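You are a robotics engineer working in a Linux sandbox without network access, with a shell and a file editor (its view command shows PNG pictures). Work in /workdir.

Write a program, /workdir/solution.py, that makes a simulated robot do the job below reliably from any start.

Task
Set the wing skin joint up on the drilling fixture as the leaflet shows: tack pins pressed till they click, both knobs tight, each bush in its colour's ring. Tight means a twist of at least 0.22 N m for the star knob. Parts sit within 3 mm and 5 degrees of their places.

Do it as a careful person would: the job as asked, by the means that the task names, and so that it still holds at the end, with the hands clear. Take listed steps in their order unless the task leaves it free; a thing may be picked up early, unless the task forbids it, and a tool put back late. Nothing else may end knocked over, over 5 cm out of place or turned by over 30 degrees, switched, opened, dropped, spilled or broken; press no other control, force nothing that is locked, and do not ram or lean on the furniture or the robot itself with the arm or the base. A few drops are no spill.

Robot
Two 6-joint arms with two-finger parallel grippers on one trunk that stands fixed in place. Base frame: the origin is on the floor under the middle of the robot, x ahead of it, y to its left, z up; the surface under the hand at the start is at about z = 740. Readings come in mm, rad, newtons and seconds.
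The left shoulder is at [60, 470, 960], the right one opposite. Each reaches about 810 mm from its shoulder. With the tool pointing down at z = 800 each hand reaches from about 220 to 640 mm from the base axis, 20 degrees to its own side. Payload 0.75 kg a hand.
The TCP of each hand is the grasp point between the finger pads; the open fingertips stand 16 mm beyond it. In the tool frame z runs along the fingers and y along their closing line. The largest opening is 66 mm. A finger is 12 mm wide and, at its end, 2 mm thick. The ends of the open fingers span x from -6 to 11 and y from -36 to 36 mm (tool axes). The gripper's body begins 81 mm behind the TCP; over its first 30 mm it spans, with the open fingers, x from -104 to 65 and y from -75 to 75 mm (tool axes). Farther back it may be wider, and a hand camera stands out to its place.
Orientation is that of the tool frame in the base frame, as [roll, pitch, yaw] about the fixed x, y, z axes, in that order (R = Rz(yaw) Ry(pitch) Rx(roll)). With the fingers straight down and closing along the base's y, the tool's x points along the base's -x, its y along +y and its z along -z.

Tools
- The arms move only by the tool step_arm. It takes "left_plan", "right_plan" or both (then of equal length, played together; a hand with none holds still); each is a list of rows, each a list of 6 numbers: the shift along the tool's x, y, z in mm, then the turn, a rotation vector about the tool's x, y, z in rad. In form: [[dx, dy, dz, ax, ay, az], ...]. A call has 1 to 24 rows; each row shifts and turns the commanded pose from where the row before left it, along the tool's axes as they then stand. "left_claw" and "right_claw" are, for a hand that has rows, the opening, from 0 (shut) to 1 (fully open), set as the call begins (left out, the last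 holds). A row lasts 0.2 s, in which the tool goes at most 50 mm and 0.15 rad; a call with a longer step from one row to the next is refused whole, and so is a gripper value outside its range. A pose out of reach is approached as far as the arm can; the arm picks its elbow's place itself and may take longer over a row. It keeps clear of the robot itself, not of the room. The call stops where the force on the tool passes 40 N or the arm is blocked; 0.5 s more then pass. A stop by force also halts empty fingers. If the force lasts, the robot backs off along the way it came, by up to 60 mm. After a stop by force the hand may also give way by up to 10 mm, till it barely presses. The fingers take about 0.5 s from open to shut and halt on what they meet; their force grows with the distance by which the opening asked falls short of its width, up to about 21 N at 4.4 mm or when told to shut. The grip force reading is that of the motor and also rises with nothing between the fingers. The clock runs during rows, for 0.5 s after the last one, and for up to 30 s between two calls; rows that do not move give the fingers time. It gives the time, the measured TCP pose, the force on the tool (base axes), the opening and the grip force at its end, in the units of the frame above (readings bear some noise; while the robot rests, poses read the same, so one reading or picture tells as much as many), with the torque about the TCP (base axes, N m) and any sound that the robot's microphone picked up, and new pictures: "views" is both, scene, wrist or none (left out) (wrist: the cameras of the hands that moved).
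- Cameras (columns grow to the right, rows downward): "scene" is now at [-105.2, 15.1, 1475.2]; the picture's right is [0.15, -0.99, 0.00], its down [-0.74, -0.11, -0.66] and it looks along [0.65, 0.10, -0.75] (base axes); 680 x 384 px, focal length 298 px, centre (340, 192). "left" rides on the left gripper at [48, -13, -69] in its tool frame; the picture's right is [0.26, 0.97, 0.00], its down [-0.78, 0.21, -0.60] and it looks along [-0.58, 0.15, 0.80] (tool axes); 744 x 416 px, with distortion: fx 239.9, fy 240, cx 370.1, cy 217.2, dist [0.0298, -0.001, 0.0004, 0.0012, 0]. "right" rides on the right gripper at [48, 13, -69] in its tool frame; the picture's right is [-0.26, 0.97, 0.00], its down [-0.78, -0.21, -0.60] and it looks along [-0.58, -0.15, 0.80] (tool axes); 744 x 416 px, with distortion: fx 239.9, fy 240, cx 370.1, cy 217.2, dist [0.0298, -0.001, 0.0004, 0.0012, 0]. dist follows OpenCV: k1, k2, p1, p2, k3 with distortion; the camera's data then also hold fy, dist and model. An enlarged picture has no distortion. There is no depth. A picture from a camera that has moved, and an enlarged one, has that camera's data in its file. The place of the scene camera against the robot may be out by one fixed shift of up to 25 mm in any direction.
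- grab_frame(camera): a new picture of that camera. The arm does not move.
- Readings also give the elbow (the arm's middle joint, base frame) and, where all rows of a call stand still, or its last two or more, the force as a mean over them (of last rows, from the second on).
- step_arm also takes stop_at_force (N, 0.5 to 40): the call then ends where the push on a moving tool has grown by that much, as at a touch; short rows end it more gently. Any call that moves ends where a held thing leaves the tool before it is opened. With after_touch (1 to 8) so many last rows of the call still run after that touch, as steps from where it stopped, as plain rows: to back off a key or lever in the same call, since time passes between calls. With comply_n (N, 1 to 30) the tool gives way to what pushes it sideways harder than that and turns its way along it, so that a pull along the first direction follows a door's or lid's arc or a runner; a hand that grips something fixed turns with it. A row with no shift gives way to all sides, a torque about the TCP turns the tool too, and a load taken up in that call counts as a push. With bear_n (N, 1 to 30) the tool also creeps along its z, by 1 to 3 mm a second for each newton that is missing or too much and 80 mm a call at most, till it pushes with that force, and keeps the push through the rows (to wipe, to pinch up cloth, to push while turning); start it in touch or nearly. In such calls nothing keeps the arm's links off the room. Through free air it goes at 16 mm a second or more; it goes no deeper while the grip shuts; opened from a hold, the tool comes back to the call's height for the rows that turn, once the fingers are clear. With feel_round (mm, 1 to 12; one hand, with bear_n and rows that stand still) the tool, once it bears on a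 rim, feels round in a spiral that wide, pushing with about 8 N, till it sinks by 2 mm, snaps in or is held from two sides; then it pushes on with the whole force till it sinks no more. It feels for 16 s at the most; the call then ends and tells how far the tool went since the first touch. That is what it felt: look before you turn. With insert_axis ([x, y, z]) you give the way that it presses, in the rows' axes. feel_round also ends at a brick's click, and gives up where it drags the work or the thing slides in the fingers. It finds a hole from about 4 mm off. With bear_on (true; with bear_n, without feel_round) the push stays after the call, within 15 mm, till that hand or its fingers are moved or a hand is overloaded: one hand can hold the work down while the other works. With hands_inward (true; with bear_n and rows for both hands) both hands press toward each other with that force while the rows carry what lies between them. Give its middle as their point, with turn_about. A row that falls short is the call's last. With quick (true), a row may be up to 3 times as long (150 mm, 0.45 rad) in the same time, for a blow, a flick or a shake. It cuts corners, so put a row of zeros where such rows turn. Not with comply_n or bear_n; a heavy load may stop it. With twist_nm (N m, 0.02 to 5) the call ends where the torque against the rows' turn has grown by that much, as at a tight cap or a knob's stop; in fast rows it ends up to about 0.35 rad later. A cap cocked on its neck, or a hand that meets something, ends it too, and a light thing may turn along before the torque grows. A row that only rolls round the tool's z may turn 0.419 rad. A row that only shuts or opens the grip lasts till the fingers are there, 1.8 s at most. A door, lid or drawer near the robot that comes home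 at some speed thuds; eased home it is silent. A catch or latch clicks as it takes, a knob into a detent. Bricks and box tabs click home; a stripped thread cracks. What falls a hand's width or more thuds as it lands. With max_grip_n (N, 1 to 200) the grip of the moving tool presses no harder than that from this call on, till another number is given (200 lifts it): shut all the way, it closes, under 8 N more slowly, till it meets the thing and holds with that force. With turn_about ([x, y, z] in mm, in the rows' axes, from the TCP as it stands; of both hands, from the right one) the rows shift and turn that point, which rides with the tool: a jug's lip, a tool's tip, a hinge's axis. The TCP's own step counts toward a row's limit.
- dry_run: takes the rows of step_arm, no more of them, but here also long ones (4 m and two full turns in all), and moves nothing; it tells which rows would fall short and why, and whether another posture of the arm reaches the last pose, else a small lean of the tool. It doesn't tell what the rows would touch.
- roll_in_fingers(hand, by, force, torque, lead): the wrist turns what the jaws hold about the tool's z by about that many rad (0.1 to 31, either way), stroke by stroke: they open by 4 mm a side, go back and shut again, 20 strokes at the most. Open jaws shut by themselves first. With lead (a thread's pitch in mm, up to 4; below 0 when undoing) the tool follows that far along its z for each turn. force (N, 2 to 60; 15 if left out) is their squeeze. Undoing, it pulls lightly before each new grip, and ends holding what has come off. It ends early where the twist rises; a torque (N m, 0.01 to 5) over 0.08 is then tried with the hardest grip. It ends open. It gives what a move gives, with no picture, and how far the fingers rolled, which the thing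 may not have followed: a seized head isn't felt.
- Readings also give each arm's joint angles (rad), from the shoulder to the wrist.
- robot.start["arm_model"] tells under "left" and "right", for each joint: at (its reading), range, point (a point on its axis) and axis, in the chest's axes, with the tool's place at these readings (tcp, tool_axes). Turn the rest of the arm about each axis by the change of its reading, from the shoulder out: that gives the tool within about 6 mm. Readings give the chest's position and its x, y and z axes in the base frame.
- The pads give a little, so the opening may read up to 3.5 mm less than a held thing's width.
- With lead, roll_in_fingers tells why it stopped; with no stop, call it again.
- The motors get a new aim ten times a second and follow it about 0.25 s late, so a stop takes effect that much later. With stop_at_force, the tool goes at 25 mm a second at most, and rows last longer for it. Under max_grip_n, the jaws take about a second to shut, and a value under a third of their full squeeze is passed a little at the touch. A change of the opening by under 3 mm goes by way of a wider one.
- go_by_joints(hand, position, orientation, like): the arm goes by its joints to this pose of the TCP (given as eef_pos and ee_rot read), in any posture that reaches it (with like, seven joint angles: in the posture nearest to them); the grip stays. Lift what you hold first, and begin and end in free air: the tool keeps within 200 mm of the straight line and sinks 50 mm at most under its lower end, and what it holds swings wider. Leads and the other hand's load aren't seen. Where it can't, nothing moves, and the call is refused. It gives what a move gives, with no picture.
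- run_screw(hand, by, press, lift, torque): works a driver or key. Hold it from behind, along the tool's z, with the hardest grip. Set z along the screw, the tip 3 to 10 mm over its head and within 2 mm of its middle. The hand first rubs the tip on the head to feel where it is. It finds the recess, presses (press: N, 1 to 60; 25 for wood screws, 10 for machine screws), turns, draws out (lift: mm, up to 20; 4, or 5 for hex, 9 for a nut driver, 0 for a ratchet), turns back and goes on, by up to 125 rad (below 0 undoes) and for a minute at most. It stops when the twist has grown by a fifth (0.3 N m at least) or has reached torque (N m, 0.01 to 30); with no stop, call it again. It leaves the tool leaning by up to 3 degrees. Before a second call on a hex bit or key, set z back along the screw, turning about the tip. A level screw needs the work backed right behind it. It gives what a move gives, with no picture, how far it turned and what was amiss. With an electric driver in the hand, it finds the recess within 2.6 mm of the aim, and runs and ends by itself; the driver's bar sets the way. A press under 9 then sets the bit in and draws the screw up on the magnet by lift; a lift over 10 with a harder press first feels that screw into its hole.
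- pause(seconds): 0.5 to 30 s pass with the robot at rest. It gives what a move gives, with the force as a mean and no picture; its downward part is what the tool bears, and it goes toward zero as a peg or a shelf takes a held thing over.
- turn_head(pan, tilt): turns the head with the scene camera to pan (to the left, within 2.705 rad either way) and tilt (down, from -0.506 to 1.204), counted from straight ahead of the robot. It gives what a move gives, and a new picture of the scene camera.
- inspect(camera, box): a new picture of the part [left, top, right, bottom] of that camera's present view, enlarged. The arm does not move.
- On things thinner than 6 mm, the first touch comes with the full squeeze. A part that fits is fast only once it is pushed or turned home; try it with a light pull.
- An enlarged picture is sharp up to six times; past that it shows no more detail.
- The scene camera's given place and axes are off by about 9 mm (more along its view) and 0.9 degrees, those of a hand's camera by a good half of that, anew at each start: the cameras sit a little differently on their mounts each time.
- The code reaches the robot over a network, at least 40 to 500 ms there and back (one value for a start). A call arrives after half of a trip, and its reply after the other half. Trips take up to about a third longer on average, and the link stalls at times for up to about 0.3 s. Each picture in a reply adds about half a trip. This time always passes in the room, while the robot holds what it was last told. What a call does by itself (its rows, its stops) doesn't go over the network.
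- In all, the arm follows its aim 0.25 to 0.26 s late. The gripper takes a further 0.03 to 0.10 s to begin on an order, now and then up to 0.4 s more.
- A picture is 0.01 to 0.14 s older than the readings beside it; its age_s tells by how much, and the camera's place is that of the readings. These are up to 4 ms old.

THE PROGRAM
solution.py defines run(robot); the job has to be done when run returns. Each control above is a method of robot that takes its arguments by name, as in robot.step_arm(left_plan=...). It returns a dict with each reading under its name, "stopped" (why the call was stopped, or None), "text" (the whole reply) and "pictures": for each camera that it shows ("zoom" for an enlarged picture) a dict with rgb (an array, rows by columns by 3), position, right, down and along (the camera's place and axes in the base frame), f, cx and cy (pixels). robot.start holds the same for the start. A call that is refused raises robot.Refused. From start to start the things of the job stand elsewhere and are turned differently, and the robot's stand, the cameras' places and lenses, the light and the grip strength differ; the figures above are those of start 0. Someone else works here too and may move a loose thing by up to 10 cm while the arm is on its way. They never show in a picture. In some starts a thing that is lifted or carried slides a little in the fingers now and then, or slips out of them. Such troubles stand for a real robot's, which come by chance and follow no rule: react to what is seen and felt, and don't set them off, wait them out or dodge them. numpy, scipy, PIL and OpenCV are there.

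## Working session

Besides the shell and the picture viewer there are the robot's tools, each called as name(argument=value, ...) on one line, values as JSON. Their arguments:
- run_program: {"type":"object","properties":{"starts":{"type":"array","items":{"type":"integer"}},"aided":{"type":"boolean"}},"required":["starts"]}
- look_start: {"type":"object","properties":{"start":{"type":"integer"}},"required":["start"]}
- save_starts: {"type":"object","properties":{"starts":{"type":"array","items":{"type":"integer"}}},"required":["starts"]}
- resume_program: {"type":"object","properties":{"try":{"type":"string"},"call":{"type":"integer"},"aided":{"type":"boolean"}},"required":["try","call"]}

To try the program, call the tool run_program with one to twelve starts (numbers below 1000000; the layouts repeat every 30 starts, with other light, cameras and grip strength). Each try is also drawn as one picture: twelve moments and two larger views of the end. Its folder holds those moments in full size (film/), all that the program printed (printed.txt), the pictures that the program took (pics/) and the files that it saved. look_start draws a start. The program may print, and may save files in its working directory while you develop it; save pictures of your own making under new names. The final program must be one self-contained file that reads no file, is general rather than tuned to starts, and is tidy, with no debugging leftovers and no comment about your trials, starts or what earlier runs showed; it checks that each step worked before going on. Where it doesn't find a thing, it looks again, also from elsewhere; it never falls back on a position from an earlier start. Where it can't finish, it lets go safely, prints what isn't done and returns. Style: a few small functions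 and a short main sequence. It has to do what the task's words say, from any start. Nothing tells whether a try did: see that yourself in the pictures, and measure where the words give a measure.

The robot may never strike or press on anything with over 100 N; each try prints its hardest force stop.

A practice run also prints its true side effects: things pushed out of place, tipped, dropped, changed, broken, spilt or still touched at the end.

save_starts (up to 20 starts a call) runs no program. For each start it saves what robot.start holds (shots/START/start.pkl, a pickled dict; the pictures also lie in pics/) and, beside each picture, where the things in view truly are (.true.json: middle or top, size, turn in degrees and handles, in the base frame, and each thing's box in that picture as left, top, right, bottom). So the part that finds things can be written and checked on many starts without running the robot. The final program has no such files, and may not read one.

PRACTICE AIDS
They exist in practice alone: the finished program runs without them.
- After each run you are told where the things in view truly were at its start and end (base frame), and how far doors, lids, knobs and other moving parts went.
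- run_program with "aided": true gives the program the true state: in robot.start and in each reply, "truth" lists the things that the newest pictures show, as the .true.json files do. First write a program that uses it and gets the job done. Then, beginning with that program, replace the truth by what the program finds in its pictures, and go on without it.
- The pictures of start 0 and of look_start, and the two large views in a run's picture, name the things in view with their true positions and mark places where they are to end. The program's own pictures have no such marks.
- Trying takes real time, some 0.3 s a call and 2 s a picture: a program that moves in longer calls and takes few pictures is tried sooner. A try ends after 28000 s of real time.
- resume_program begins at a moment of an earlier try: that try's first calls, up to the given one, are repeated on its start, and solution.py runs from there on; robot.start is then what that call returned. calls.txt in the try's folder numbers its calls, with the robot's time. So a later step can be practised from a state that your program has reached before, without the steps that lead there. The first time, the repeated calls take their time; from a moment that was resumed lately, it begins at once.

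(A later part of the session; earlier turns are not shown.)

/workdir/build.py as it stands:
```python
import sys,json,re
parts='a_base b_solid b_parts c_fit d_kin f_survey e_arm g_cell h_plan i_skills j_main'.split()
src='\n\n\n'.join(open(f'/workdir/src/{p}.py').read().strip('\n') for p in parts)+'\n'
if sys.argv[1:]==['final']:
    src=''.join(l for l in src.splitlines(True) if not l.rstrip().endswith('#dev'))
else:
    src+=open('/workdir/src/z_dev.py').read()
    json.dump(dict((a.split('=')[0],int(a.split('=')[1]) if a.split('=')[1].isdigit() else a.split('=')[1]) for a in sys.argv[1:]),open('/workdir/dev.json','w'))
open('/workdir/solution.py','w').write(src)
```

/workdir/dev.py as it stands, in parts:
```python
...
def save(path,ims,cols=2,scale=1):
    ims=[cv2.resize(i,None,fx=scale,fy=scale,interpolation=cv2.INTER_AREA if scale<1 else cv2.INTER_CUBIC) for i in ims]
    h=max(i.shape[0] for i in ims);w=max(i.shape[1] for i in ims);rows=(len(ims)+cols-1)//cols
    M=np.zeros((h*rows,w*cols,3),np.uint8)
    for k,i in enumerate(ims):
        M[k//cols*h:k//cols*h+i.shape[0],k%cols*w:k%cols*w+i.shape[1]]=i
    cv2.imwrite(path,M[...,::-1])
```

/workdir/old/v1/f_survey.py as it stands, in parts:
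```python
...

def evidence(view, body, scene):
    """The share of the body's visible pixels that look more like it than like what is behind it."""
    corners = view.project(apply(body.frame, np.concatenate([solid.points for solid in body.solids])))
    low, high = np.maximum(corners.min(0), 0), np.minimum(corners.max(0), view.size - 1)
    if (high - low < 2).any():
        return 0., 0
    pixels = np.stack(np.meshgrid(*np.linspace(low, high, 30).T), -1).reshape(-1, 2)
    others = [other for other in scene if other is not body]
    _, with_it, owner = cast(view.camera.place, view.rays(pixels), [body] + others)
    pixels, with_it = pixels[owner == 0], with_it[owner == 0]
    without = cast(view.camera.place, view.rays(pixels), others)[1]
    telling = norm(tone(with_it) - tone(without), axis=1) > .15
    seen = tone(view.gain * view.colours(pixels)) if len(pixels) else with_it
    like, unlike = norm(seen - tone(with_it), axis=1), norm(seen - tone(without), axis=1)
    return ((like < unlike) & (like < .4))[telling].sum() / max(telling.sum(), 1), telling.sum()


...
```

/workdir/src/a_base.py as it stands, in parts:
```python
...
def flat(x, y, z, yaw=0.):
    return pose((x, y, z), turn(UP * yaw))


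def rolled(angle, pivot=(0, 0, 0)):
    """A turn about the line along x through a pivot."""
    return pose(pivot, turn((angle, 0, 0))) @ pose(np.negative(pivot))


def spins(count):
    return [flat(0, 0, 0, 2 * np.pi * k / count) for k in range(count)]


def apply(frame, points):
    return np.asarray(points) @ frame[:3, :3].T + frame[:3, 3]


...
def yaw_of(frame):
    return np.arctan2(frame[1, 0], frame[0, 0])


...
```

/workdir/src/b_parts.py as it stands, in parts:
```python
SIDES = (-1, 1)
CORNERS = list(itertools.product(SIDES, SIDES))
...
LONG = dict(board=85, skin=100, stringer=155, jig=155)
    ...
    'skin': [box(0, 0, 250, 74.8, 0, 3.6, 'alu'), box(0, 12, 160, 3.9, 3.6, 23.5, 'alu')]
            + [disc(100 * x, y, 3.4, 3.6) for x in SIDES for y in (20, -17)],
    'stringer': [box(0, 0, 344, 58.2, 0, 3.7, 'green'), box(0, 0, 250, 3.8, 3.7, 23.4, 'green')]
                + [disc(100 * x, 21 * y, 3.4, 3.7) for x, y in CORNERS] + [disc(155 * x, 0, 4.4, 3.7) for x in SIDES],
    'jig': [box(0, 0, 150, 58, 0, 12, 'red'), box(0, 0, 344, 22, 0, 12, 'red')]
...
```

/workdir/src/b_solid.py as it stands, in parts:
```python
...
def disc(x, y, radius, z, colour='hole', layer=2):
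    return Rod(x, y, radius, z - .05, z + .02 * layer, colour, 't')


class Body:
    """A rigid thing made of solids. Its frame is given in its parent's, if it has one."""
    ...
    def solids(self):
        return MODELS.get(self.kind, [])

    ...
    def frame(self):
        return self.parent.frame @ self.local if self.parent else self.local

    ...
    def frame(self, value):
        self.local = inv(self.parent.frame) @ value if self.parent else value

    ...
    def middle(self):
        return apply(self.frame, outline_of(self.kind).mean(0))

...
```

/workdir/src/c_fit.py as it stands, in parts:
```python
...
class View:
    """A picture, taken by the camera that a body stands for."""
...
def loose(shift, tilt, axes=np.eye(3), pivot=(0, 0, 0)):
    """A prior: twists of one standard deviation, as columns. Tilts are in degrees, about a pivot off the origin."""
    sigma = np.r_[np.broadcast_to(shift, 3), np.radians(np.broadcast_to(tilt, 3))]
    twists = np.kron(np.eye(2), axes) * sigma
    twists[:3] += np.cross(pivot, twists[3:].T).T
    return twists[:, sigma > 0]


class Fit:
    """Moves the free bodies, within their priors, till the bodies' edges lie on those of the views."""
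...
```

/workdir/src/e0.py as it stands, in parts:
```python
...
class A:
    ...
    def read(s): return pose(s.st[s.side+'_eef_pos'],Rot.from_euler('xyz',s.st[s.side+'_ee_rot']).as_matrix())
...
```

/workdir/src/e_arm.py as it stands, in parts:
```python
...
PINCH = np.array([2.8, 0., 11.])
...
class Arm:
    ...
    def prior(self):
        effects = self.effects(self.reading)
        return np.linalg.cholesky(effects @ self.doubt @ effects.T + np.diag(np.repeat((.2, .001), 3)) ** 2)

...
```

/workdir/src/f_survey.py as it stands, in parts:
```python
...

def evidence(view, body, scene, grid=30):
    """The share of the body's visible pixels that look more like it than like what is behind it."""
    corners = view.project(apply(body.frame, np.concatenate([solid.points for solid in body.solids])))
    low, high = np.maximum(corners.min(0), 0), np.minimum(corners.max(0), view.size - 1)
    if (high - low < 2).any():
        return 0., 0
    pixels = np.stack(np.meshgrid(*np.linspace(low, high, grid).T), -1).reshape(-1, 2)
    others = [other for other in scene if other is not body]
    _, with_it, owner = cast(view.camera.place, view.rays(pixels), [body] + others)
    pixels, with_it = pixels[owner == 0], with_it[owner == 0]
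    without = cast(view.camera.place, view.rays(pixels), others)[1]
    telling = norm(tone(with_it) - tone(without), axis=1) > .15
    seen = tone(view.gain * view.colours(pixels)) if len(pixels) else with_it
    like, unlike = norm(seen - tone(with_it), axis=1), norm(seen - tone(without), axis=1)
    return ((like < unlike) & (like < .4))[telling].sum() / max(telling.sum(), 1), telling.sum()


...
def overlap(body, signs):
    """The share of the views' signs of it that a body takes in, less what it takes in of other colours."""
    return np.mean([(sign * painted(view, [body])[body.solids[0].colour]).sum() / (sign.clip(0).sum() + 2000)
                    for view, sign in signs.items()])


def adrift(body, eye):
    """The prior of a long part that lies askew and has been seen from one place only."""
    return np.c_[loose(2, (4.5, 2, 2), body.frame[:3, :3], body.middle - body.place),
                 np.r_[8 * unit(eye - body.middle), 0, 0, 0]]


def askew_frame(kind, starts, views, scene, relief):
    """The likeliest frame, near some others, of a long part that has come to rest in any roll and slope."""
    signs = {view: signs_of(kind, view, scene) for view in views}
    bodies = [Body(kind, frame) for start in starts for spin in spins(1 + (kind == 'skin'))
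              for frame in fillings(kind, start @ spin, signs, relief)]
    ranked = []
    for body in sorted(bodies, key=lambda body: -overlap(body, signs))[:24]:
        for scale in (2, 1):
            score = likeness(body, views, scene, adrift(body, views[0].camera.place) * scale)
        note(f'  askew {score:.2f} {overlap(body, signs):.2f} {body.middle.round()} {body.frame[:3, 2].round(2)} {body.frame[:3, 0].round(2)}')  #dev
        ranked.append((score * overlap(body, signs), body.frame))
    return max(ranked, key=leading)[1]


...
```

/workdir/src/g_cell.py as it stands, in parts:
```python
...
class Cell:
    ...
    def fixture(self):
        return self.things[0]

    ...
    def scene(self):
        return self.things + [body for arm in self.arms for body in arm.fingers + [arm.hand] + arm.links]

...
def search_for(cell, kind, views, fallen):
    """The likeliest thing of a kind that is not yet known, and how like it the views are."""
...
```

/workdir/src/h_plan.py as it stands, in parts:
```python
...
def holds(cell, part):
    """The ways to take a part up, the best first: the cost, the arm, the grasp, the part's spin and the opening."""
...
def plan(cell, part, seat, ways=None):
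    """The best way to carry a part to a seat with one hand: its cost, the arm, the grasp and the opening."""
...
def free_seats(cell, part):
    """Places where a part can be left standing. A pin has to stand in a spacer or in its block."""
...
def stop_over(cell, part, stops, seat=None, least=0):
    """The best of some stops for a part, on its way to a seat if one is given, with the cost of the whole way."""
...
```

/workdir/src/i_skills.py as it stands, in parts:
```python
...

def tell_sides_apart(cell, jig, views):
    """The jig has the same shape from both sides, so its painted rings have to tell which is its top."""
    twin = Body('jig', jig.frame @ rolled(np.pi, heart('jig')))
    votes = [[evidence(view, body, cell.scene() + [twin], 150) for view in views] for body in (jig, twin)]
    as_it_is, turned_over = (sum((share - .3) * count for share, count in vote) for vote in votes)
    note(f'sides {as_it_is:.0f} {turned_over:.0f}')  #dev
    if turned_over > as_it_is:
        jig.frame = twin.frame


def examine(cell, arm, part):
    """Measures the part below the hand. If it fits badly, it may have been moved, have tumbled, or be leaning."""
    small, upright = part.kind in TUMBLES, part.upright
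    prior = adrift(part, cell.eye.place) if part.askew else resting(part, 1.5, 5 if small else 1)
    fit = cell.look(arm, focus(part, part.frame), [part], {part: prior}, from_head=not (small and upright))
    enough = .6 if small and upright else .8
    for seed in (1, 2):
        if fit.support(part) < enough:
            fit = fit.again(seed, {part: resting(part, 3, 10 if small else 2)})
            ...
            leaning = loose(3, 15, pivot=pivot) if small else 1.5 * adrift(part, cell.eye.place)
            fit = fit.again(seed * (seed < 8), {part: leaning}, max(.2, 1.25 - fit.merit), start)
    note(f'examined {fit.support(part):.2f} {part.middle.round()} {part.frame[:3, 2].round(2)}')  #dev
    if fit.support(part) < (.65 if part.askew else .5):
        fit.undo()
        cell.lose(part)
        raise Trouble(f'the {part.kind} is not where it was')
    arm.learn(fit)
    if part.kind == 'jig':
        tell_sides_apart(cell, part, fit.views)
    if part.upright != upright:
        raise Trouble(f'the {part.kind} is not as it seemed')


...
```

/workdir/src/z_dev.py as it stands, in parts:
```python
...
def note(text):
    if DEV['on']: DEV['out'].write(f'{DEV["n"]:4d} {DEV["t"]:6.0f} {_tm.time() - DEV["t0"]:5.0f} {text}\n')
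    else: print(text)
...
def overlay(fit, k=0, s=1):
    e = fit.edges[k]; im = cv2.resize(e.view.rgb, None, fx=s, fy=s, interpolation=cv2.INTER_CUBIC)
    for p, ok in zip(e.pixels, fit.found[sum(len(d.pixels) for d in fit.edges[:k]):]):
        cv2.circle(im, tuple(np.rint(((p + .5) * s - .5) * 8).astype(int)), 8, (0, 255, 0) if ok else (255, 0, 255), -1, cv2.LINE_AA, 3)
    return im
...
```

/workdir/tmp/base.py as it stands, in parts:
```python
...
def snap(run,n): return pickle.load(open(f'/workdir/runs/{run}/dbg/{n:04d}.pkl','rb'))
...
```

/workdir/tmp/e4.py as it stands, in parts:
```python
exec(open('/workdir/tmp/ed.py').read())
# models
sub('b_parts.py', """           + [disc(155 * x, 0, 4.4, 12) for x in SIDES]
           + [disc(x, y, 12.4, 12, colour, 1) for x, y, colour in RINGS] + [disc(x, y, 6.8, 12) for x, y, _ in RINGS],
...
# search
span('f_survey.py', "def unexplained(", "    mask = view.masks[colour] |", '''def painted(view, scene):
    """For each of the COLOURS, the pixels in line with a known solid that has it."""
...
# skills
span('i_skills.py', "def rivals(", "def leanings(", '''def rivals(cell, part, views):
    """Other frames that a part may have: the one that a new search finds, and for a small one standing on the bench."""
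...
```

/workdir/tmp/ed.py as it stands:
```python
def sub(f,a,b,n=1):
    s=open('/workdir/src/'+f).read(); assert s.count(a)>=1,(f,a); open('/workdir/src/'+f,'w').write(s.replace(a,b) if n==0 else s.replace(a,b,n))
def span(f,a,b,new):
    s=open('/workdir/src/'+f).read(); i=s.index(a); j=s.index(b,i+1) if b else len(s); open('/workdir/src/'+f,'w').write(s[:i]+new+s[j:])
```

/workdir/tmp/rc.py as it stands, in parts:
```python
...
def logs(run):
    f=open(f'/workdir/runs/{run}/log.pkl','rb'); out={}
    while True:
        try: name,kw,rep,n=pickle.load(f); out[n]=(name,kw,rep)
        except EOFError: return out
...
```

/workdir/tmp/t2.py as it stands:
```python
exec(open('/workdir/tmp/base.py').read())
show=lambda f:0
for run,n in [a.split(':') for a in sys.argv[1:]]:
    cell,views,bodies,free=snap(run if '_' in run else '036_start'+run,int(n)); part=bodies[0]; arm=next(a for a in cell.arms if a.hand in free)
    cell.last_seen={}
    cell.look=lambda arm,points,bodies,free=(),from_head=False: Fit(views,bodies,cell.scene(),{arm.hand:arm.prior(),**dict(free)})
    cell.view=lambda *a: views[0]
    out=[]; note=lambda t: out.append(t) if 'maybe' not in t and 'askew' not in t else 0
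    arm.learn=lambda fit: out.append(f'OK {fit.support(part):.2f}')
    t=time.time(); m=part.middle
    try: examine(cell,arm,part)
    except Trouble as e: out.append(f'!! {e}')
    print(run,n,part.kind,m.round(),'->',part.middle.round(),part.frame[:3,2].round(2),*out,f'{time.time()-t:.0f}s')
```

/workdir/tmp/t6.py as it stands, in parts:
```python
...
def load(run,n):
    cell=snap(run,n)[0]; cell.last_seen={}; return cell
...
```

View /workdir/runs/045_start44/film.png

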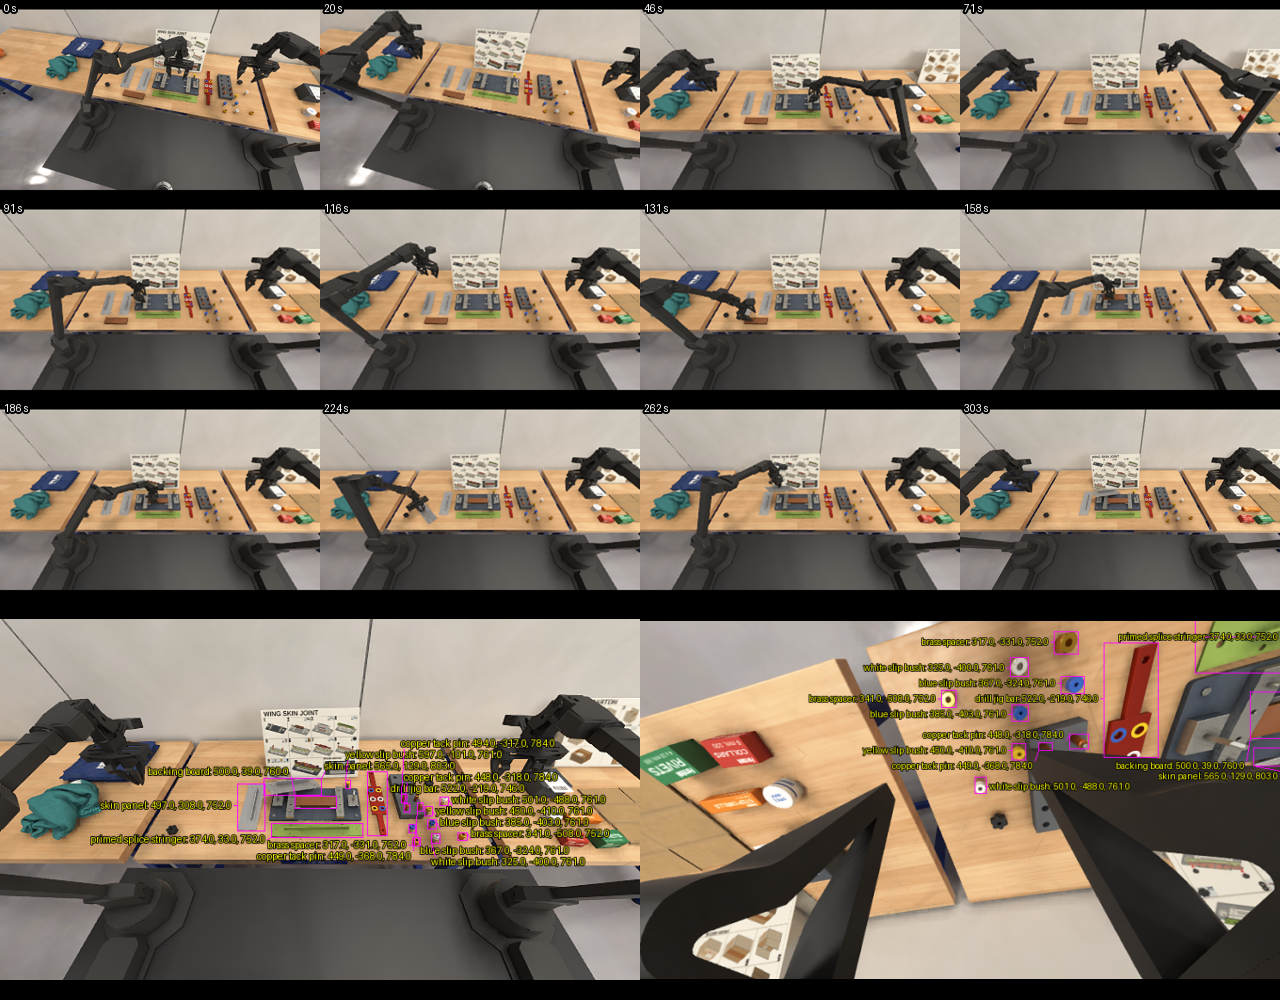

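```bash
cd /workdir && cat > tmp/e.py <<'EOF'
exec(open('/workdir/tmp/ed.py').read())
sub('f_survey.py','def evidence(view, body, scene, grid=30):','def evidence(view, body, scene):')
sub('f_survey.py','np.linspace(low, high, grid)','np.linspace(low, high, 30)')
span('i_skills.py','def tell_sides_apart(','def examine(','')
sub('i_skills.py','''    if part.kind == 'jig':
        tell_sides_apart(cell, part, fit.views)
''','''    if not small:
        part.frame = right_way_up(part, fit.views, cell.scene())
''')
sub('f_survey.py','def askew_frame(','''def right_way_up(body, views, scene):
    """A plate has the same outline from both sides; this is its frame with the side up that its rib or rings show."""
    if body.kind == 'board':
        return body.frame
    twins = [Body(body.kind, body.frame @ rolled(roll, body.solids[0].middle) @ spin)
             for roll in (0, np.pi) for spin in spins(1 + (body.kind == 'skin'))]
    others = [other for other in scene if other is not body]
    votes = [(Fit(views, [twin], others + [twin], {twin: loose(1, 1)}).found - .35).sum() for twin in twins]
    note(f'sides {np.round(votes)}')  #dev
    return body.frame if votes[0] == max(votes) else twins[np.argmax(votes)].frame


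def askew_frame(''')
sub('f_survey.py','''        ranked.append((score * overlap(body, signs), body.frame))
    return max(ranked, key=leading)[1]''','''        ranked.append((score * overlap(body, signs), body))
    return right_way_up(max(ranked, key=leading)[1], views, scene)''')
sub('b_parts.py',"[disc(100 * x, y, 3.4, 3.6) for x in SIDES for y in (20, -17)]","[disc(100 * x, y, 3.4, z) for x in SIDES for y in (20, -17) for z in (3.6, 0)]")
sub('b_parts.py',"""[disc(100 * x, 21 * y, 3.4, 3.7) for x, y in CORNERS] + [disc(155 * x, 0, 4.4, 3.7) for x in SIDES],""","""[disc(100 * x, 21 * y, 3.4, z) for x, y in CORNERS for z in (3.7, 0)]
                + [disc(155 * x, 0, 4.4, z) for x in SIDES for z in (3.7, 0)],""")
EOF
python tmp/e.py; python build.py; export OMP_NUM_THREADS=1
cat > tmp/t5.py <<'EOF'
exec(open('/workdir/tmp/rc.py').read())
import re
show=lambda f:0
for d in sorted(glob.glob('/workdir/runs/'+sys.argv[1]+'*')):
    run=os.path.basename(d)
    lines=open(d+'/out.txt').read().split('\n')
    for i,l in enumerate(lines):
        if ' examined ' not in l: continue
        n=int(l.split()[0])
        try: cell,views,bodies,free=snap(run,n)
        except Exception as e: continue
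        part=bodies[0]; arm=next(a for a in cell.arms if a.hand in free); cell.last_seen={}
        if part.kind not in LONG: continue
        cell.look=lambda arm,points,bodies,free=(),from_head=False: Fit(views,bodies,cell.scene(),{arm.hand:arm.prior(),**dict(free)})
        out=[]; note=lambda t: out.append(t) if 'askew' not in t else 0
        try: examine(cell,arm,part)
        except Trouble as e: out.append(f'!! {e}')
        print(run,n,part.kind,l[26:31],'|',*out,part.frame[:3,2].round(2),flush=True)
EOF
(timeout 550 python tmp/t4.py abcdg | grep -v maybe > tmp/o1.txt 2>&1; timeout 400 python tmp/t5.py 04[12] >> tmp/o1.txt 2>&1) & timeout 550 python tmp/t5.py 045 > tmp/o2.txt 2>&1; wait; cat tmp/o1.txt tmp/o2.txt
```

```text
a 044_start45 505 jig search 0.43 [499.  25. 825.] [0.22 0.02 0.97] 7s
sides [29. 34.]
  examine [494.  24. 824.] [0.38 0.   0.93] 0s
examined 0.90 [494.  24. 824.] [0.38 0.   0.93]
OK 0.90
sides [483. 348.]
  plan 12.4 [345.148   0.005 740.   ] 0s
    left 66.0 pinch [0. 0. 1.] hand z [-0.12 -0.48 -0.87] y [ 0.99 -0.   -0.14]
b 044_start45 523 jig search 0.66 [478.  32. 842.] [ 0.74 -0.    0.67] 5s
sides [80. 84.]
  examine [473.  33. 847.] [ 0.74 -0.    0.68] 8s
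sides [115. 180.]
rival now 0.66 [473.  33. 847.] [ 0.74 -0.    0.68]
examined 0.66 [473.  33. 847.] [ 0.74 -0.    0.68]
OK 0.66
sides [192. 125.]
  plan 42.2 [375.148 -59.995 740.   ] 1s
    left 66.0 pinch [ 0. -0. -5.] hand z [-0.3  -0.49 -0.82] y [ 0.95 -0.04 -0.32]
c 044_start45 563 jig search 0.78 [347.  78. 744.] [-0.01 -0.   -1.  ] 0s
  examine [348.  78. 743.] [-0.  0. -1.] 0s
examined 0.96 [348.  78. 743.] [-0.  0. -1.]
OK 0.96
sides [488. 416.]
  plan inf None 0s
d 044_start36 526 jig search 0.41 [ 494. -175.  795.] [-0.73  0.18 -0.66] 4s
sides [ 84. 100.]
  examine [ 483. -165.  814.] [ 0.72 -0.18  0.67] 9s
sides [279. 175.]
rival now 0.90 [ 483. -165.  814.] [ 0.72 -0.18  0.67]
examined 0.90 [ 483. -165.  814.] [ 0.72 -0.18  0.67]
OK 0.90
sides [278. 174.]
  plan 32.8 [ 328.122 -210.827  740.   ] 0s
    right 66.0 pinch [-0.  0.  1.] hand z [-0.42  0.35 -0.84] y [ 0.74 -0.4  -0.53]
g 043_start36 483 jig search 0.7 [ 455. -195.  818.] [-0.74  0.22  0.64] 6s
sides [64. 57.]
  examine [ 467. -197.  805.] [-0.75  0.1   0.65] 0s
examined 0.95 [ 467. -197.  805.] [-0.75  0.1   0.65]
OK 0.95
sides [320. 215.]
  plan 35.5 [328.241  -0.763 740.   ] 0s
    right 66.0 pinch [20.  0.  1.] hand z [ 0.58 -0.04 -0.81] y [-0.79  0.24 -0.57]
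041_start12 51 board  0.99 | examined 0.99 [301. 377. 748.] [0. 0. 1.] [0. 0. 1.]
041_start12 81 skin  0.94 | examined 0.94 [622. 317. 744.] [0. 0. 1.] sides [305. 144. 195. 220.] [0. 0. 1.]
041_start12 125 skin  0.96 | examined 0.96 [450. 552. 744.] [0. 0. 1.] sides [268. 108. 169. 190.] [0. 0. 1.]
041_start12 151 stringer  0.93 | examined 0.92 [378. 106. 744.] [0. 0. 1.] sides [385. 277.] [0. 0. 1.]
041_start12 491 jig  0.95 | examined 0.95 [ 457. -141.  747.] [0. 0. 1.] sides [306. 210.] [0. 0. 1.]
041_start12 502 jig  0.95 | examined 0.95 [ 417. -146.  747.] [0. 0. 1.] sides [526. 341.] [0. 0. 1.]
041_start12 525 jig  0.99 | examined 0.99 [337. -11. 747.] [0. 0. 1.] sides [657. 466.] [0. 0. 1.]
041_start33 52 board  0.99 | examined 0.99 [329. 315. 748.] [0. 0. 1.] [0. 0. 1.]
041_start33 78 skin  0.94 | examined 0.94 [609. 538. 744.] [0. 0. 1.] sides [307. 153. 192. 221.] [0. 0. 1.]
041_start33 109 skin  0.95 | examined 0.95 [537. 290. 744.] [0. 0. 1.] sides [323. 137. 183. 217.] [0. 0. 1.]
041_start33 135 stringer  0.91 | examined 0.90 [323.  33. 744.] [0. 0. 1.] sides [414. 302.] [0. 0. 1.]
041_start33 420 jig  0.96 | examined 0.96 [ 476. -226.  747.] [0. 0. 1.] sides [496. 307.] [0. 0. 1.]
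041_start33 444 jig  0.97 | examined 0.97 [347.  -4. 747.] [0. 0. 1.] sides [664. 462.] [0. 0. 1.]
041_start34 75 board  1.00 | examined 1.00 [355. 342. 748.] [0. 0. 1.] [0. 0. 1.]
041_start34 101 skin  0.95 | examined 0.95 [486. 536. 744.] [0. 0. 1.] sides [299. 133. 180. 205.] [0. 0. 1.]
041_start34 124 skin  0.92 | examined 0.91 [412. 460. 744.] [0. 0. 1.] sides [211. 110. 138. 157.] [0. 0. 1.]
041_start34 157 skin  0.93 | examined 0.93 [583. 355. 744.] [0. 0. 1.] sides [279. 129. 174. 198.] [0. 0. 1.]
041_start34 185 stringer  0.96 | examined 0.95 [350.  30. 744.] [0. 0. 1.] sides [429. 290.] [0. 0. 1.]
041_start34 504 jig  0.93 | examined 0.94 [ 471. -199.  747.] [0. 0. 1.] sides [489. 329.] [0. 0. 1.]
041_start34 527 jig  0.97 | examined 0.97 [338.  13. 747.] [0. 0. 1.] sides [622. 434.] [0. 0. 1.]
041_start40 75 board  1.00 | examined 1.00 [328. 247. 748.] [0. 0. 1.] [0. 0. 1.]
041_start40 101 skin  0.97 | examined 0.97 [489. 444. 744.] [0. 0. 1.] sides [415. 214. 258. 283.] [0. 0. 1.]
041_start40 131 skin  0.92 | examined 0.92 [504. 228. 744.] [0. 0. 1.] sides [303. 141. 201. 226.] [0. 0. 1.]
041_start40 163 stringer  0.92 | examined 0.92 [331. -42. 744.] [0. 0. 1.] sides [425. 302.] [0. 0. 1.]
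041_start40 447 jig  0.96 | examined 0.96 [ 475. -266.  747.] [0. 0. 1.] sides [519. 354.] [0. 0. 1.]
042_start35 51 board  1.00 | examined 1.00 [367. 374. 748.] [0. 0. 1.] [0. 0. 1.]
042_start35 78 skin  0.95 | examined 0.95 [563. 317. 744.] [0. 0. 1.] sides [316. 176. 217. 244.] [0. 0. 1.]
042_start35 106 skin  0.94 | examined 0.94 [577. 451. 744.] [0. 0. 1.] sides [328. 164. 208. 242.] [0. 0. 1.]
042_start35 133 stringer  0.93 | examined 0.92 [335.  70. 744.] [0. 0. 1.] sides [421. 300.] [0. 0. 1.]
042_start35 440 jig  0.95 | examined 0.95 [ 442. -191.  747.] [0. 0. 1.] sides [495. 318.] [0. 0. 1.]
042_start35 462 jig  0.98 | examined 0.98 [326. -15. 747.] [0. 0. 1.] sides [677. 477.] [0. 0. 1.]
042_start36 51 stringer  0.89 | examined 0.89 [358. -32. 744.] [0. 0. 1.] sides [382. 284.] [0. 0. 1.]
042_start36 73 board  0.99 | examined 0.99 [301. 282. 748.] [0. 0. 1.] [0. 0. 1.]
042_start36 95 board  1.00 | examined 1.00 [326.  -0. 748.] [0. 0. 1.] [0. 0. 1.]
042_start36 126 skin  0.98 | examined 0.98 [489. 232. 744.] [0. 0. 1.] sides [275. 138. 181. 198.] [0. 0. 1.]
042_start36 149 skin  0.98 | examined 0.98 [330.  -4. 744.] [0. 0. 1.] sides [356. 156. 215. 243.] [0. 0. 1.]
042_start36 176 skin  0.91 | examined 0.91 [685. 374. 744.] [0. 0. 1.] sides [190.  89. 133. 148.] [0. 0. 1.]
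042_start36 211 stringer  0.95 | examined 0.94 [457. 479. 744.] [0. 0. 1.] sides [307. 211.] [0. 0. 1.]
042_start36 233 stringer  0.91 | examined 0.91 [327.   2. 744.] [0. 0. 1.] sides [409. 297.] [0. 0. 1.]
042_start36 459 jig  0.98 | examined 0.98 [ 442. -312.  747.] [0. 0. 1.] sides [528. 352.] [0. 0. 1.]
042_start37 75 board  0.99 | examined 0.99 [332. 341. 748.] [0. 0. 1.] [0. 0. 1.]
042_start37 101 skin  0.97 | examined 0.97 [546. 500. 744.] [0. 0. 1.] sides [336. 186. 185. 218.] [0. 0. 1.]
042_start37 133 skin  0.96 | examined 0.95 [512. 279. 744.] [0. 0. 1.] sides [310. 127. 189. 216.] [0. 0. 1.]
042_start37 161 stringer  0.22 | sides [403. 261.] rival now 0.98 [337.  84. 743.] [-0.01 -0.    1.  ] examined 0.98 [337.  84. 743.] [-0.01 -0.    1.  ] sides [438. 294.] [-0.01 -0.    1.  ]
042_start41 74 board  0.99 | examined 0.99 [298. 364. 748.] [0. 0. 1.] [0. 0. 1.]
042_start41 101 skin  0.99 | examined 0.99 [468. 316. 744.] [0. 0. 1.] sides [314. 150. 189. 218.] [0. 0. 1.]
042_start41 131 skin  0.88 | examined 0.88 [545. 432. 744.] [0. 0. 1.] sides [268. 131. 181. 210.] [0. 0. 1.]
042_start41 161 stringer  0.92 | examined 0.93 [299.  56. 744.] [0. 0. 1.] sides [437. 296.] [0. 0. 1.]
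042_start41 446 jig  0.98 | examined 0.98 [ 381. -189.  747.] [0. 0. 1.] sides [451. 325.] [0. 0. 1.]
045_start36 51 stringer  0.88 | examined 0.88 [358. -33. 744.] [0. 0. 1.] sides [368. 286.] [0. 0. 1.]
045_start36 72 board  0.99 | examined 0.99 [301. 282. 748.] [0. 0. 1.] [0. 0. 1.]
045_start36 94 board  1.00 | examined 1.00 [327.  -2. 748.] [0. 0. 1.] [0. 0. 1.]
045_start36 120 skin  0.95 | examined 0.96 [489. 232. 744.] [0. 0. 1.] sides [282. 138. 184. 202.] [0. 0. 1.]
045_start36 142 skin  0.99 | examined 0.99 [329.   1. 744.] [0. 0. 1.] sides [360. 156. 213. 241.] [0. 0. 1.]
045_start36 171 skin  0.90 | examined 0.91 [685. 374. 744.] [0. 0. 1.] sides [200.  95. 132. 149.] [0. 0. 1.]
045_start36 203 stringer  0.94 | examined 0.94 [457. 479. 744.] [0. 0. 1.] sides [319. 214.] [0. 0. 1.]
045_start36 225 stringer  0.87 | examined 0.87 [326.  -1. 744.] [0. 0. 1.] sides [386. 301.] [0. 0. 1.]
045_start36 455 jig  0.98 | examined 0.98 [ 442. -312.  747.] [0. 0. 1.] sides [523. 348.] [0. 0. 1.]
045_start36 479 jig  0.74 | sides [110.  86.] rival now 0.67 [ 481. -188.  789.] [ 0.52 -0.6   0.61] examined 0.83 [ 495. -196.  778.] [ 0.5  -0.63  0.59] sides [129. 176.] [-0.5   0.63 -0.59]
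045_start36 497 jig  0.87 | examined 0.87 [ 457. -200.  806.] [ 0.63 -0.58  0.52] sides [385. 361.] [ 0.63 -0.58  0.52]
045_start36 502 jig  0.93 | examined 0.93 [ 455. -198.  806.] [-0.63  0.58 -0.51] sides [288. 369.] [ 0.63 -0.58  0.51]
045_start36 526 jig  0.99 | examined 0.99 [358.  30. 747.] [0. 0. 1.] sides [654. 467.] [0. 0. 1.]
045_start36 547 jig  0.96 | examined 0.96 [374.  10. 747.] [0. 0. 1.] sides [622. 426.] [0. 0. 1.]
045_start36 579 jig  0.97 | examined 0.97 [ 372. -111.  747.] [0. 0. 1.] sides [628. 433.] [0. 0. 1.]
045_start36 591 jig  0.98 | examined 0.98 [ 372. -232.  747.] [0. 0. 1.] sides [663. 440.] [0. 0. 1.]
045_start36 613 jig  0.95 | examined 0.95 [ 461. -113.  815.] [-0.88  0.01  0.48] sides [639. 439.] [-0.88  0.01  0.48]
045_start36 637 jig  0.98 | examined 0.98 [328.  31. 747.] [0. 0. 1.] sides [643. 460.] [0. 0. 1.]
045_start36 659 jig  0.98 | examined 0.98 [368. -21. 747.] [0. 0. 1.] sides [679. 470.] [0. 0. 1.]
045_start36 681 jig  0.95 | examined 0.94 [455. -54. 791.] [-0.45  0.01 -0.9 ] sides [268. 327.] [ 0.44 -0.    0.9 ]
045_start36 702 jig  0.98 | examined 0.98 [325. -93. 747.] [0. 0. 1.] sides [661. 466.] [0. 0. 1.]
045_start43 51 board  0.99 | examined 0.99 [372. 334. 748.] [0. 0. 1.] [0. 0. 1.]
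045_start43 74 board  1.00 | examined 1.00 [499. 133. 773.] [-0.01 -0.14  0.99] [-0.01 -0.14  0.99]
045_start43 95 board  0.81 | examined 0.98 [498. 118. 772.] [-0.01 -0.12  0.99] [-0.01 -0.12  0.99]
045_start43 124 skin  0.94 | examined 0.94 [586. 388. 744.] [0. 0. 1.] sides [300. 148. 194. 221.] [0. 0. 1.]
045_start43 149 skin  0.98 | examined 0.98 [534. 563. 744.] [0. 0. 1.] sides [351. 190. 195. 243.] [0. 0. 1.]
045_start43 174 stringer  0.91 | examined 0.91 [359.  53. 744.] [0. 0. 1.] sides [468. 318.] [0. 0. 1.]
045_start43 197 stringer  0.94 | examined 0.94 [382.  47. 744.] [0. 0. 1.] sides [479. 323.] [0. 0. 1.]
045_start43 221 stringer  0.75 | sides [382. 236.] rival now 0.97 [311.  52. 758.] [ 0.59 -0.03 -0.8 ] examined 0.97 [311.  52. 758.] [ 0.59 -0.03 -0.8 ] sides [389. 237.] [ 0.59 -0.03 -0.8 ]
045_start43 224 stringer  0.97 | sides [288. 177.] rival now 0.55 [310.  41. 759.] [ 0.59 -0.03 -0.81] examined 0.55 [310.  41. 759.] [ 0.59 -0.03 -0.81] !! the stringer is not where it was [ 0.59 -0.03 -0.81]
045_start43 246 stringer  0.97 | examined 0.91 [371.  59. 744.] [0. 0. 1.] sides [442. 307.] [0. 0. 1.]
045_start44 52 board  0.99 | examined 0.99 [325. 332. 748.] [0. 0. 1.] [0. 0. 1.]
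045_start44 81 skin  0.96 | examined 0.96 [507. 446. 744.] [0. 0. 1.] sides [304. 144. 187. 213.] [0. 0. 1.]
045_start44 102 skin  0.96 | examined 0.97 [413. 446. 744.] [0. 0. 1.] sides [230. 108. 138. 160.] [0. 0. 1.]
045_start45 52 board  0.99 | examined 0.99 [306. 320. 748.] [0. 0. 1.] [0. 0. 1.]
045_start45 78 skin  0.98 | examined 0.96 [565. 502. 744.] [0. 0. 1.] sides [369. 154. 202. 237.] [0. 0. 1.]
045_start45 103 skin  0.90 | examined 0.90 [515. 260. 744.] [0. 0. 1.] sides [278. 112. 183. 205.] [0. 0. 1.]
045_start45 133 stringer  0.87 | examined 0.87 [368.  13. 744.] [0. 0. 1.] sides [400. 308.] [0. 0. 1.]
045_start45 156 stringer  0.98 | examined 0.99 [455.  20. 794.] [-0.41  0.   -0.91] sides [169.  81.] [-0.41  0.   -0.91]
045_start45 179 stringer  0.94 | sides [304. 399.] rival now 0.93 [357.  90. 745.] [ 0.01 -0.    1.  ] examined 0.93 [357.  90. 745.] [ 0.01 -0.    1.  ] sides [432. 310.] [ 0.01 -0.    1.  ]
```

```bash
cd /workdir && sed -i 's/np.c_\[loose(2, (4.5, 2, 2), body.frame/np.c_[loose((5, 2, 2), (4.5, 2, 2), body.frame/' src/f_survey.py && python build.py && export OMP_NUM_THREADS=1 && cat > tmp/t7.py <<'EOF'
exec(open('/workdir/tmp/rc.py').read())
import json
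from PIL import Image
def zooms(run):
    L=logs(run); ns=[n for n in L if L[n][0]=='inspect']; fs=sorted(glob.glob(f'/workdir/runs/{run}/pics/*_zoom.png'),key=lambda f:int(os.path.basename(f).split('_')[0]))
    assert len(ns)==len(fs),(len(ns),len(fs))
    return L,dict(zip(ns,fs))
def pic(f):
    d=json.load(open(f[:-3]+'json')); d['rgb']=np.array(Image.open(f).convert('RGB')); return d
show=lambda f:0
shown=[]
for arg in sys.argv[1:]:
    run,n,kind,x,y=arg.split(':'); n=int(n)
    L,Z=zooms(run)
    have=[int(os.path.basename(p)[:4]) for p in glob.glob(f'/workdir/runs/{run}/dbg/*.pkl')]
    cell,_,bodies,_=snap(run,max(h for h in have if h<=n)); old=bodies[0]
    last=max(k for k in L if k<n and 'left_eef_pos' in L[k][2])
    for arm in cell.arms: arm.read(L[last][2])
    cell.things.remove(old); cell.last_seen={kind:flat(float(x),float(y),780,yaw_of(cell.fixture.frame)+(.4 if kind=='skin' else 0))}
    views=[View(pic(Z[k]),cell.eye) for k in range(last+1,last+4)]; zoom=View(pic(Z[n]),cell.eye)
    cell.view=lambda *a: zoom
    out=[]; note=lambda t: out.append(t) if 'askew' not in t else 0
    score,part=search_for(cell,kind,views,True); cell.things.append(part)
    print(arg,round(score,2),part.middle.round(),part.frame[:3,2].round(2),part.frame[:3,0].round(2),out[-2:])
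    shown.append(overlay(Fit([zoom],[part],cell.scene(),{part:loose(.1,.1)},0)))
    t=time.time(); cost,stop=stop_over(cell,part,free_seats(cell,part)[:12])
    print('  plan',round(cost,1),stop and stop.frame[:3,3],len(holds(cell,part)),f'{time.time()-t:.0f}s')
    if stop:
        c,a,g,o=plan(cell,part,stop); print('   ',a.name,o,'pinch',apply(g,PINCH).round(),'hand z',(part.frame@g)[:3,2].round(2),'y',(part.frame@g)[:3,1].round(2))
save(shown,cols=2)
EOF
grep -n "dev drop\|find \|recheck jig" runs/045_start36/out.txt | cut -c1-140
(python tmp/t2.py 045_start43:224 045_start43:221 045_start36:479 045_start36:497; python tmp/t4.py bd | grep -v maybe) > tmp/o1.txt 2>&1 & python tmp/t7.py 045_start44:121:skin:528:141 045_start43:217:stringer:429:52 045_start45:152:stringer:480:18; wait; cat tmp/o1.txt
```

```text
7:  18     24    21 find fixture 0.58 (array([478.3, -50.2, 761.4]), array([0., 0., 1.]))
8:  18     24    22 find jig 0.85 (array([ 442.6, -310.4,  747.2]), array([0., 0., 1.]))
9:  18     24    22 find stringer 0.98 (array([359.1, -31. , 745.3]), array([0., 0., 1.]))
10:  18     24    22 find board 0.99 (array([301.8, 283.3, 747.6]), array([0., 0., 1.]))
11:  18     24    22 find skin 0.91 (array([490.3, 233.6, 745.1]), array([0., 0., 1.]))
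12:  18     24    23 find skin 0.95 (array([686.9, 375.4, 745.1]), array([0., 0., 1.]))
13:  18     24    23 find block 0.89 (array([ 560.2, -439.2,  767.4]), array([0., 0., 1.]))
14:  18     24    23 find leaflet 0.72 (array([749.1, -29.8, 870. ]), array([0., 0., 1.]))
15:  18     24    23 find pin 0.57 (array([ 468.5, -468.2,  786.9]), array([-0.01,  0.01,  1.  ]))
16:  18     24    23 find pin 0.70 (array([ 466.8, -418. ,  786.6]), array([-0.  , -0.01,  1.  ]))
17:  18     24    24 find pin 0.58 (array([ 514.4, -467.1,  786.9]), array([-0.01,  0.  ,  1.  ]))
18:  18     24    24 find pin 0.66 (array([ 512.9, -416.9,  786.6]), array([-0., -0.,  1.]))
19:  18     24    24 find knob 0.70 (array([522.1, 145.3, 755.4]), array([0., 0., 1.]))
20:  18     24    24 find knob 0.63 (array([ 392.2, -464.3,  755.4]), array([0., 0., 1.]))
21:  18     24    24 find spacer 0.84 (array([ 271.4, -219.1,  752. ]), array([0., 0., 1.]))
22:  18     24    25 find spacer 0.67 (array([ 398. , -598.2,  752. ]), array([0., 0., 1.]))
23:  18     24    25 find blue 0.86 (array([ 390.2, -401.8,  770.7]), array([0., 0., 1.]))
24:  18     24    25 find blue 0.76 (array([ 560.6, -520.3,  770.7]), array([0., 0., 1.]))
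25:  18     24    25 find yellow 0.67 (array([ 328.2, -473.1,  770.7]), array([0., 0., 1.]))
26:  18     24    25 find yellow 0.57 (array([ 701.9, -285.1,  770.7]), array([0., 0., 1.]))
27:  18     24    26 find white 0.79 (array([ 598.2, -137.6,  770.7]), array([0., 0., 1.]))
28:  18     24    26 find white 0.66 (array([ 582.8, -567.2,  770.7]), array([0., 0., 1.]))
276: 464   1009   755 !! dev drop jig at [ 501. -187.  874.]
328: 475   1023   772 find jig 0.35 (array([ 479.7, -187.7,  789.6]), array([ 0.47, -0.57,  0.68]))
407: 493   1075   828 recheck jig 0.50 [ 461. -198.  804.]
431: 536   1174   903 !! dev drop jig at [400.   1. 862.]
444: 543   1186   911 find jig 0.89 (array([374.3,  10.3, 747.2]), array([0., 0., 1.]))
484: 601   1310  1001 !! dev drop jig at [ 470. -111.  869.]
532: 609   1324  1018 find jig 0.65 (array([ 462. , -112.7,  814.4]), array([-0.87,  0.01,  0.5 ]))
556: 647   1414  1083 !! dev drop jig at [428. -17. 866.]
569: 655   1428  1092 find jig 0.87 (array([368.4, -21.1, 747.2]), array([0., 0., 1.]))
576: 668   1459  1112 !! dev drop jig at [471. -52. 866.]
624: 677   1472  1129 find jig 0.74 (array([455.7, -54.4, 790.1]), array([-0.45,  0.  , -0.9 ]))
045_start44:121:skin:528:141 0.56 [597. 105. 771.] [0.07 0.03 1.  ] [ 0.15 -0.99  0.02] ['  maybe 0.56 [597. 105. 771.] [0.07 0.03 1.  ]', '  maybe 0.53 [594. 100. 771.] [ 0.03 -0.01  1.  ]']
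  plan 10.8 [414.639 446.162 740.   ] 21 0s
    left 20.0 pinch [-0. 12. 13.] hand z [ 0.05 -0.72 -0.69] y [ 0.99  0.15 -0.08]
045_start43:217:stringer:429:52 0.8 [311.  52. 758.] [ 0.6  -0.04 -0.8 ] [ 0.06  1.   -0.  ] ['sides [117. 147.]', '  maybe 0.80 [311.  52. 758.] [ 0.6  -0.04 -0.8 ]']
  plan 60.1 [367.696  47.128 740.   ] 75 1s
    left 19.7 pinch [-0. 20.  2.] hand z [-0.42  0.02 -0.91] y [ 0.91 -0.05 -0.42]
045_start45:152:stringer:480:18 0.73 [452.  20. 796.] [-0.36 -0.01 -0.93] [ 0.02  1.   -0.01] ['sides [122.  88.]', '  maybe 0.73 [452.  20. 796.] [-0.36 -0.01 -0.93]']
  plan 77.0 [374.913  89.535 740.   ] 42 0s
    left 19.7 pinch [ -0. -20.   2.] hand z [ 0.65 -0.02 -0.76] y [ 0.76 -0.    0.65]
045_start43 224 stringer [310.  40. 759.] -> [311.  52. 759.] [ 0.59 -0.04 -0.81] sides [270. 165.] rival now 0.61 [310.  44. 759.] [ 0.58 -0.03 -0.81] examined 1.00 [311.  52. 759.] [ 0.59 -0.04 -0.81] OK 1.00 sides [394. 284.] 8s
045_start43 221 stringer [299.  55. 776.] -> [311.  52. 758.] [ 0.59 -0.03 -0.8 ] sides [391. 239.] rival now 0.97 [311.  52. 758.] [ 0.59 -0.03 -0.8 ] examined 0.97 [311.  52. 758.] [ 0.59 -0.03 -0.8 ] OK 0.97 sides [388. 236.] 8s
045_start36 479 jig [ 480. -188.  790.] -> [ 467. -190.  801.] [ 0.52 -0.6   0.61] sides [117.  86.] rival now 0.75 [ 467. -190.  801.] [ 0.52 -0.6   0.61] examined 0.75 [ 467. -190.  801.] [ 0.52 -0.6   0.61] OK 0.75 sides [101.  83.] 10s
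045_start36 497 jig [ 461. -198.  804.] -> [ 457. -200.  806.] [ 0.63 -0.58  0.52] examined 0.87 [ 457. -200.  806.] [ 0.63 -0.58  0.52] OK 0.87 sides [382. 360.] 0s
b 044_start45 523 jig search 0.64 [471.  33. 850.] [ 0.74 -0.    0.67] 5s
sides [84. 84.]
  examine [495.  27. 823.] [ 0.72 -0.    0.69] 8s
sides [152. 194.]
rival now 0.77 [487.  28. 832.] [ 0.73 -0.    0.69]
examined 0.87 [495.  27. 823.] [ 0.72 -0.    0.69]
OK 0.87
sides [320. 201.]
  plan 44.2 [375.148 -59.995 740.   ] 1s
    left 66.0 pinch [-0. -0. -5.] hand z [-0.27 -0.48 -0.84] y [ 0.95 -0.   -0.3 ]
d 044_start36 526 jig search 0.47 [ 497. -166.  795.] [-0.72  0.18 -0.67] 4s
sides [74. 86.]
  examine [ 481. -164.  816.] [ 0.72 -0.18  0.67] 0s
examined 0.81 [ 480. -163.  814.] [-0.72  0.18 -0.67]
OK 0.81
sides [155. 254.]
  plan 39.2 [ 328.122 -210.827  740.   ] 1s
    right 66.0 pinch [-0.  0.  1.] hand z [-0.42  0.38 -0.82] y [ 0.78 -0.31 -0.55]
```

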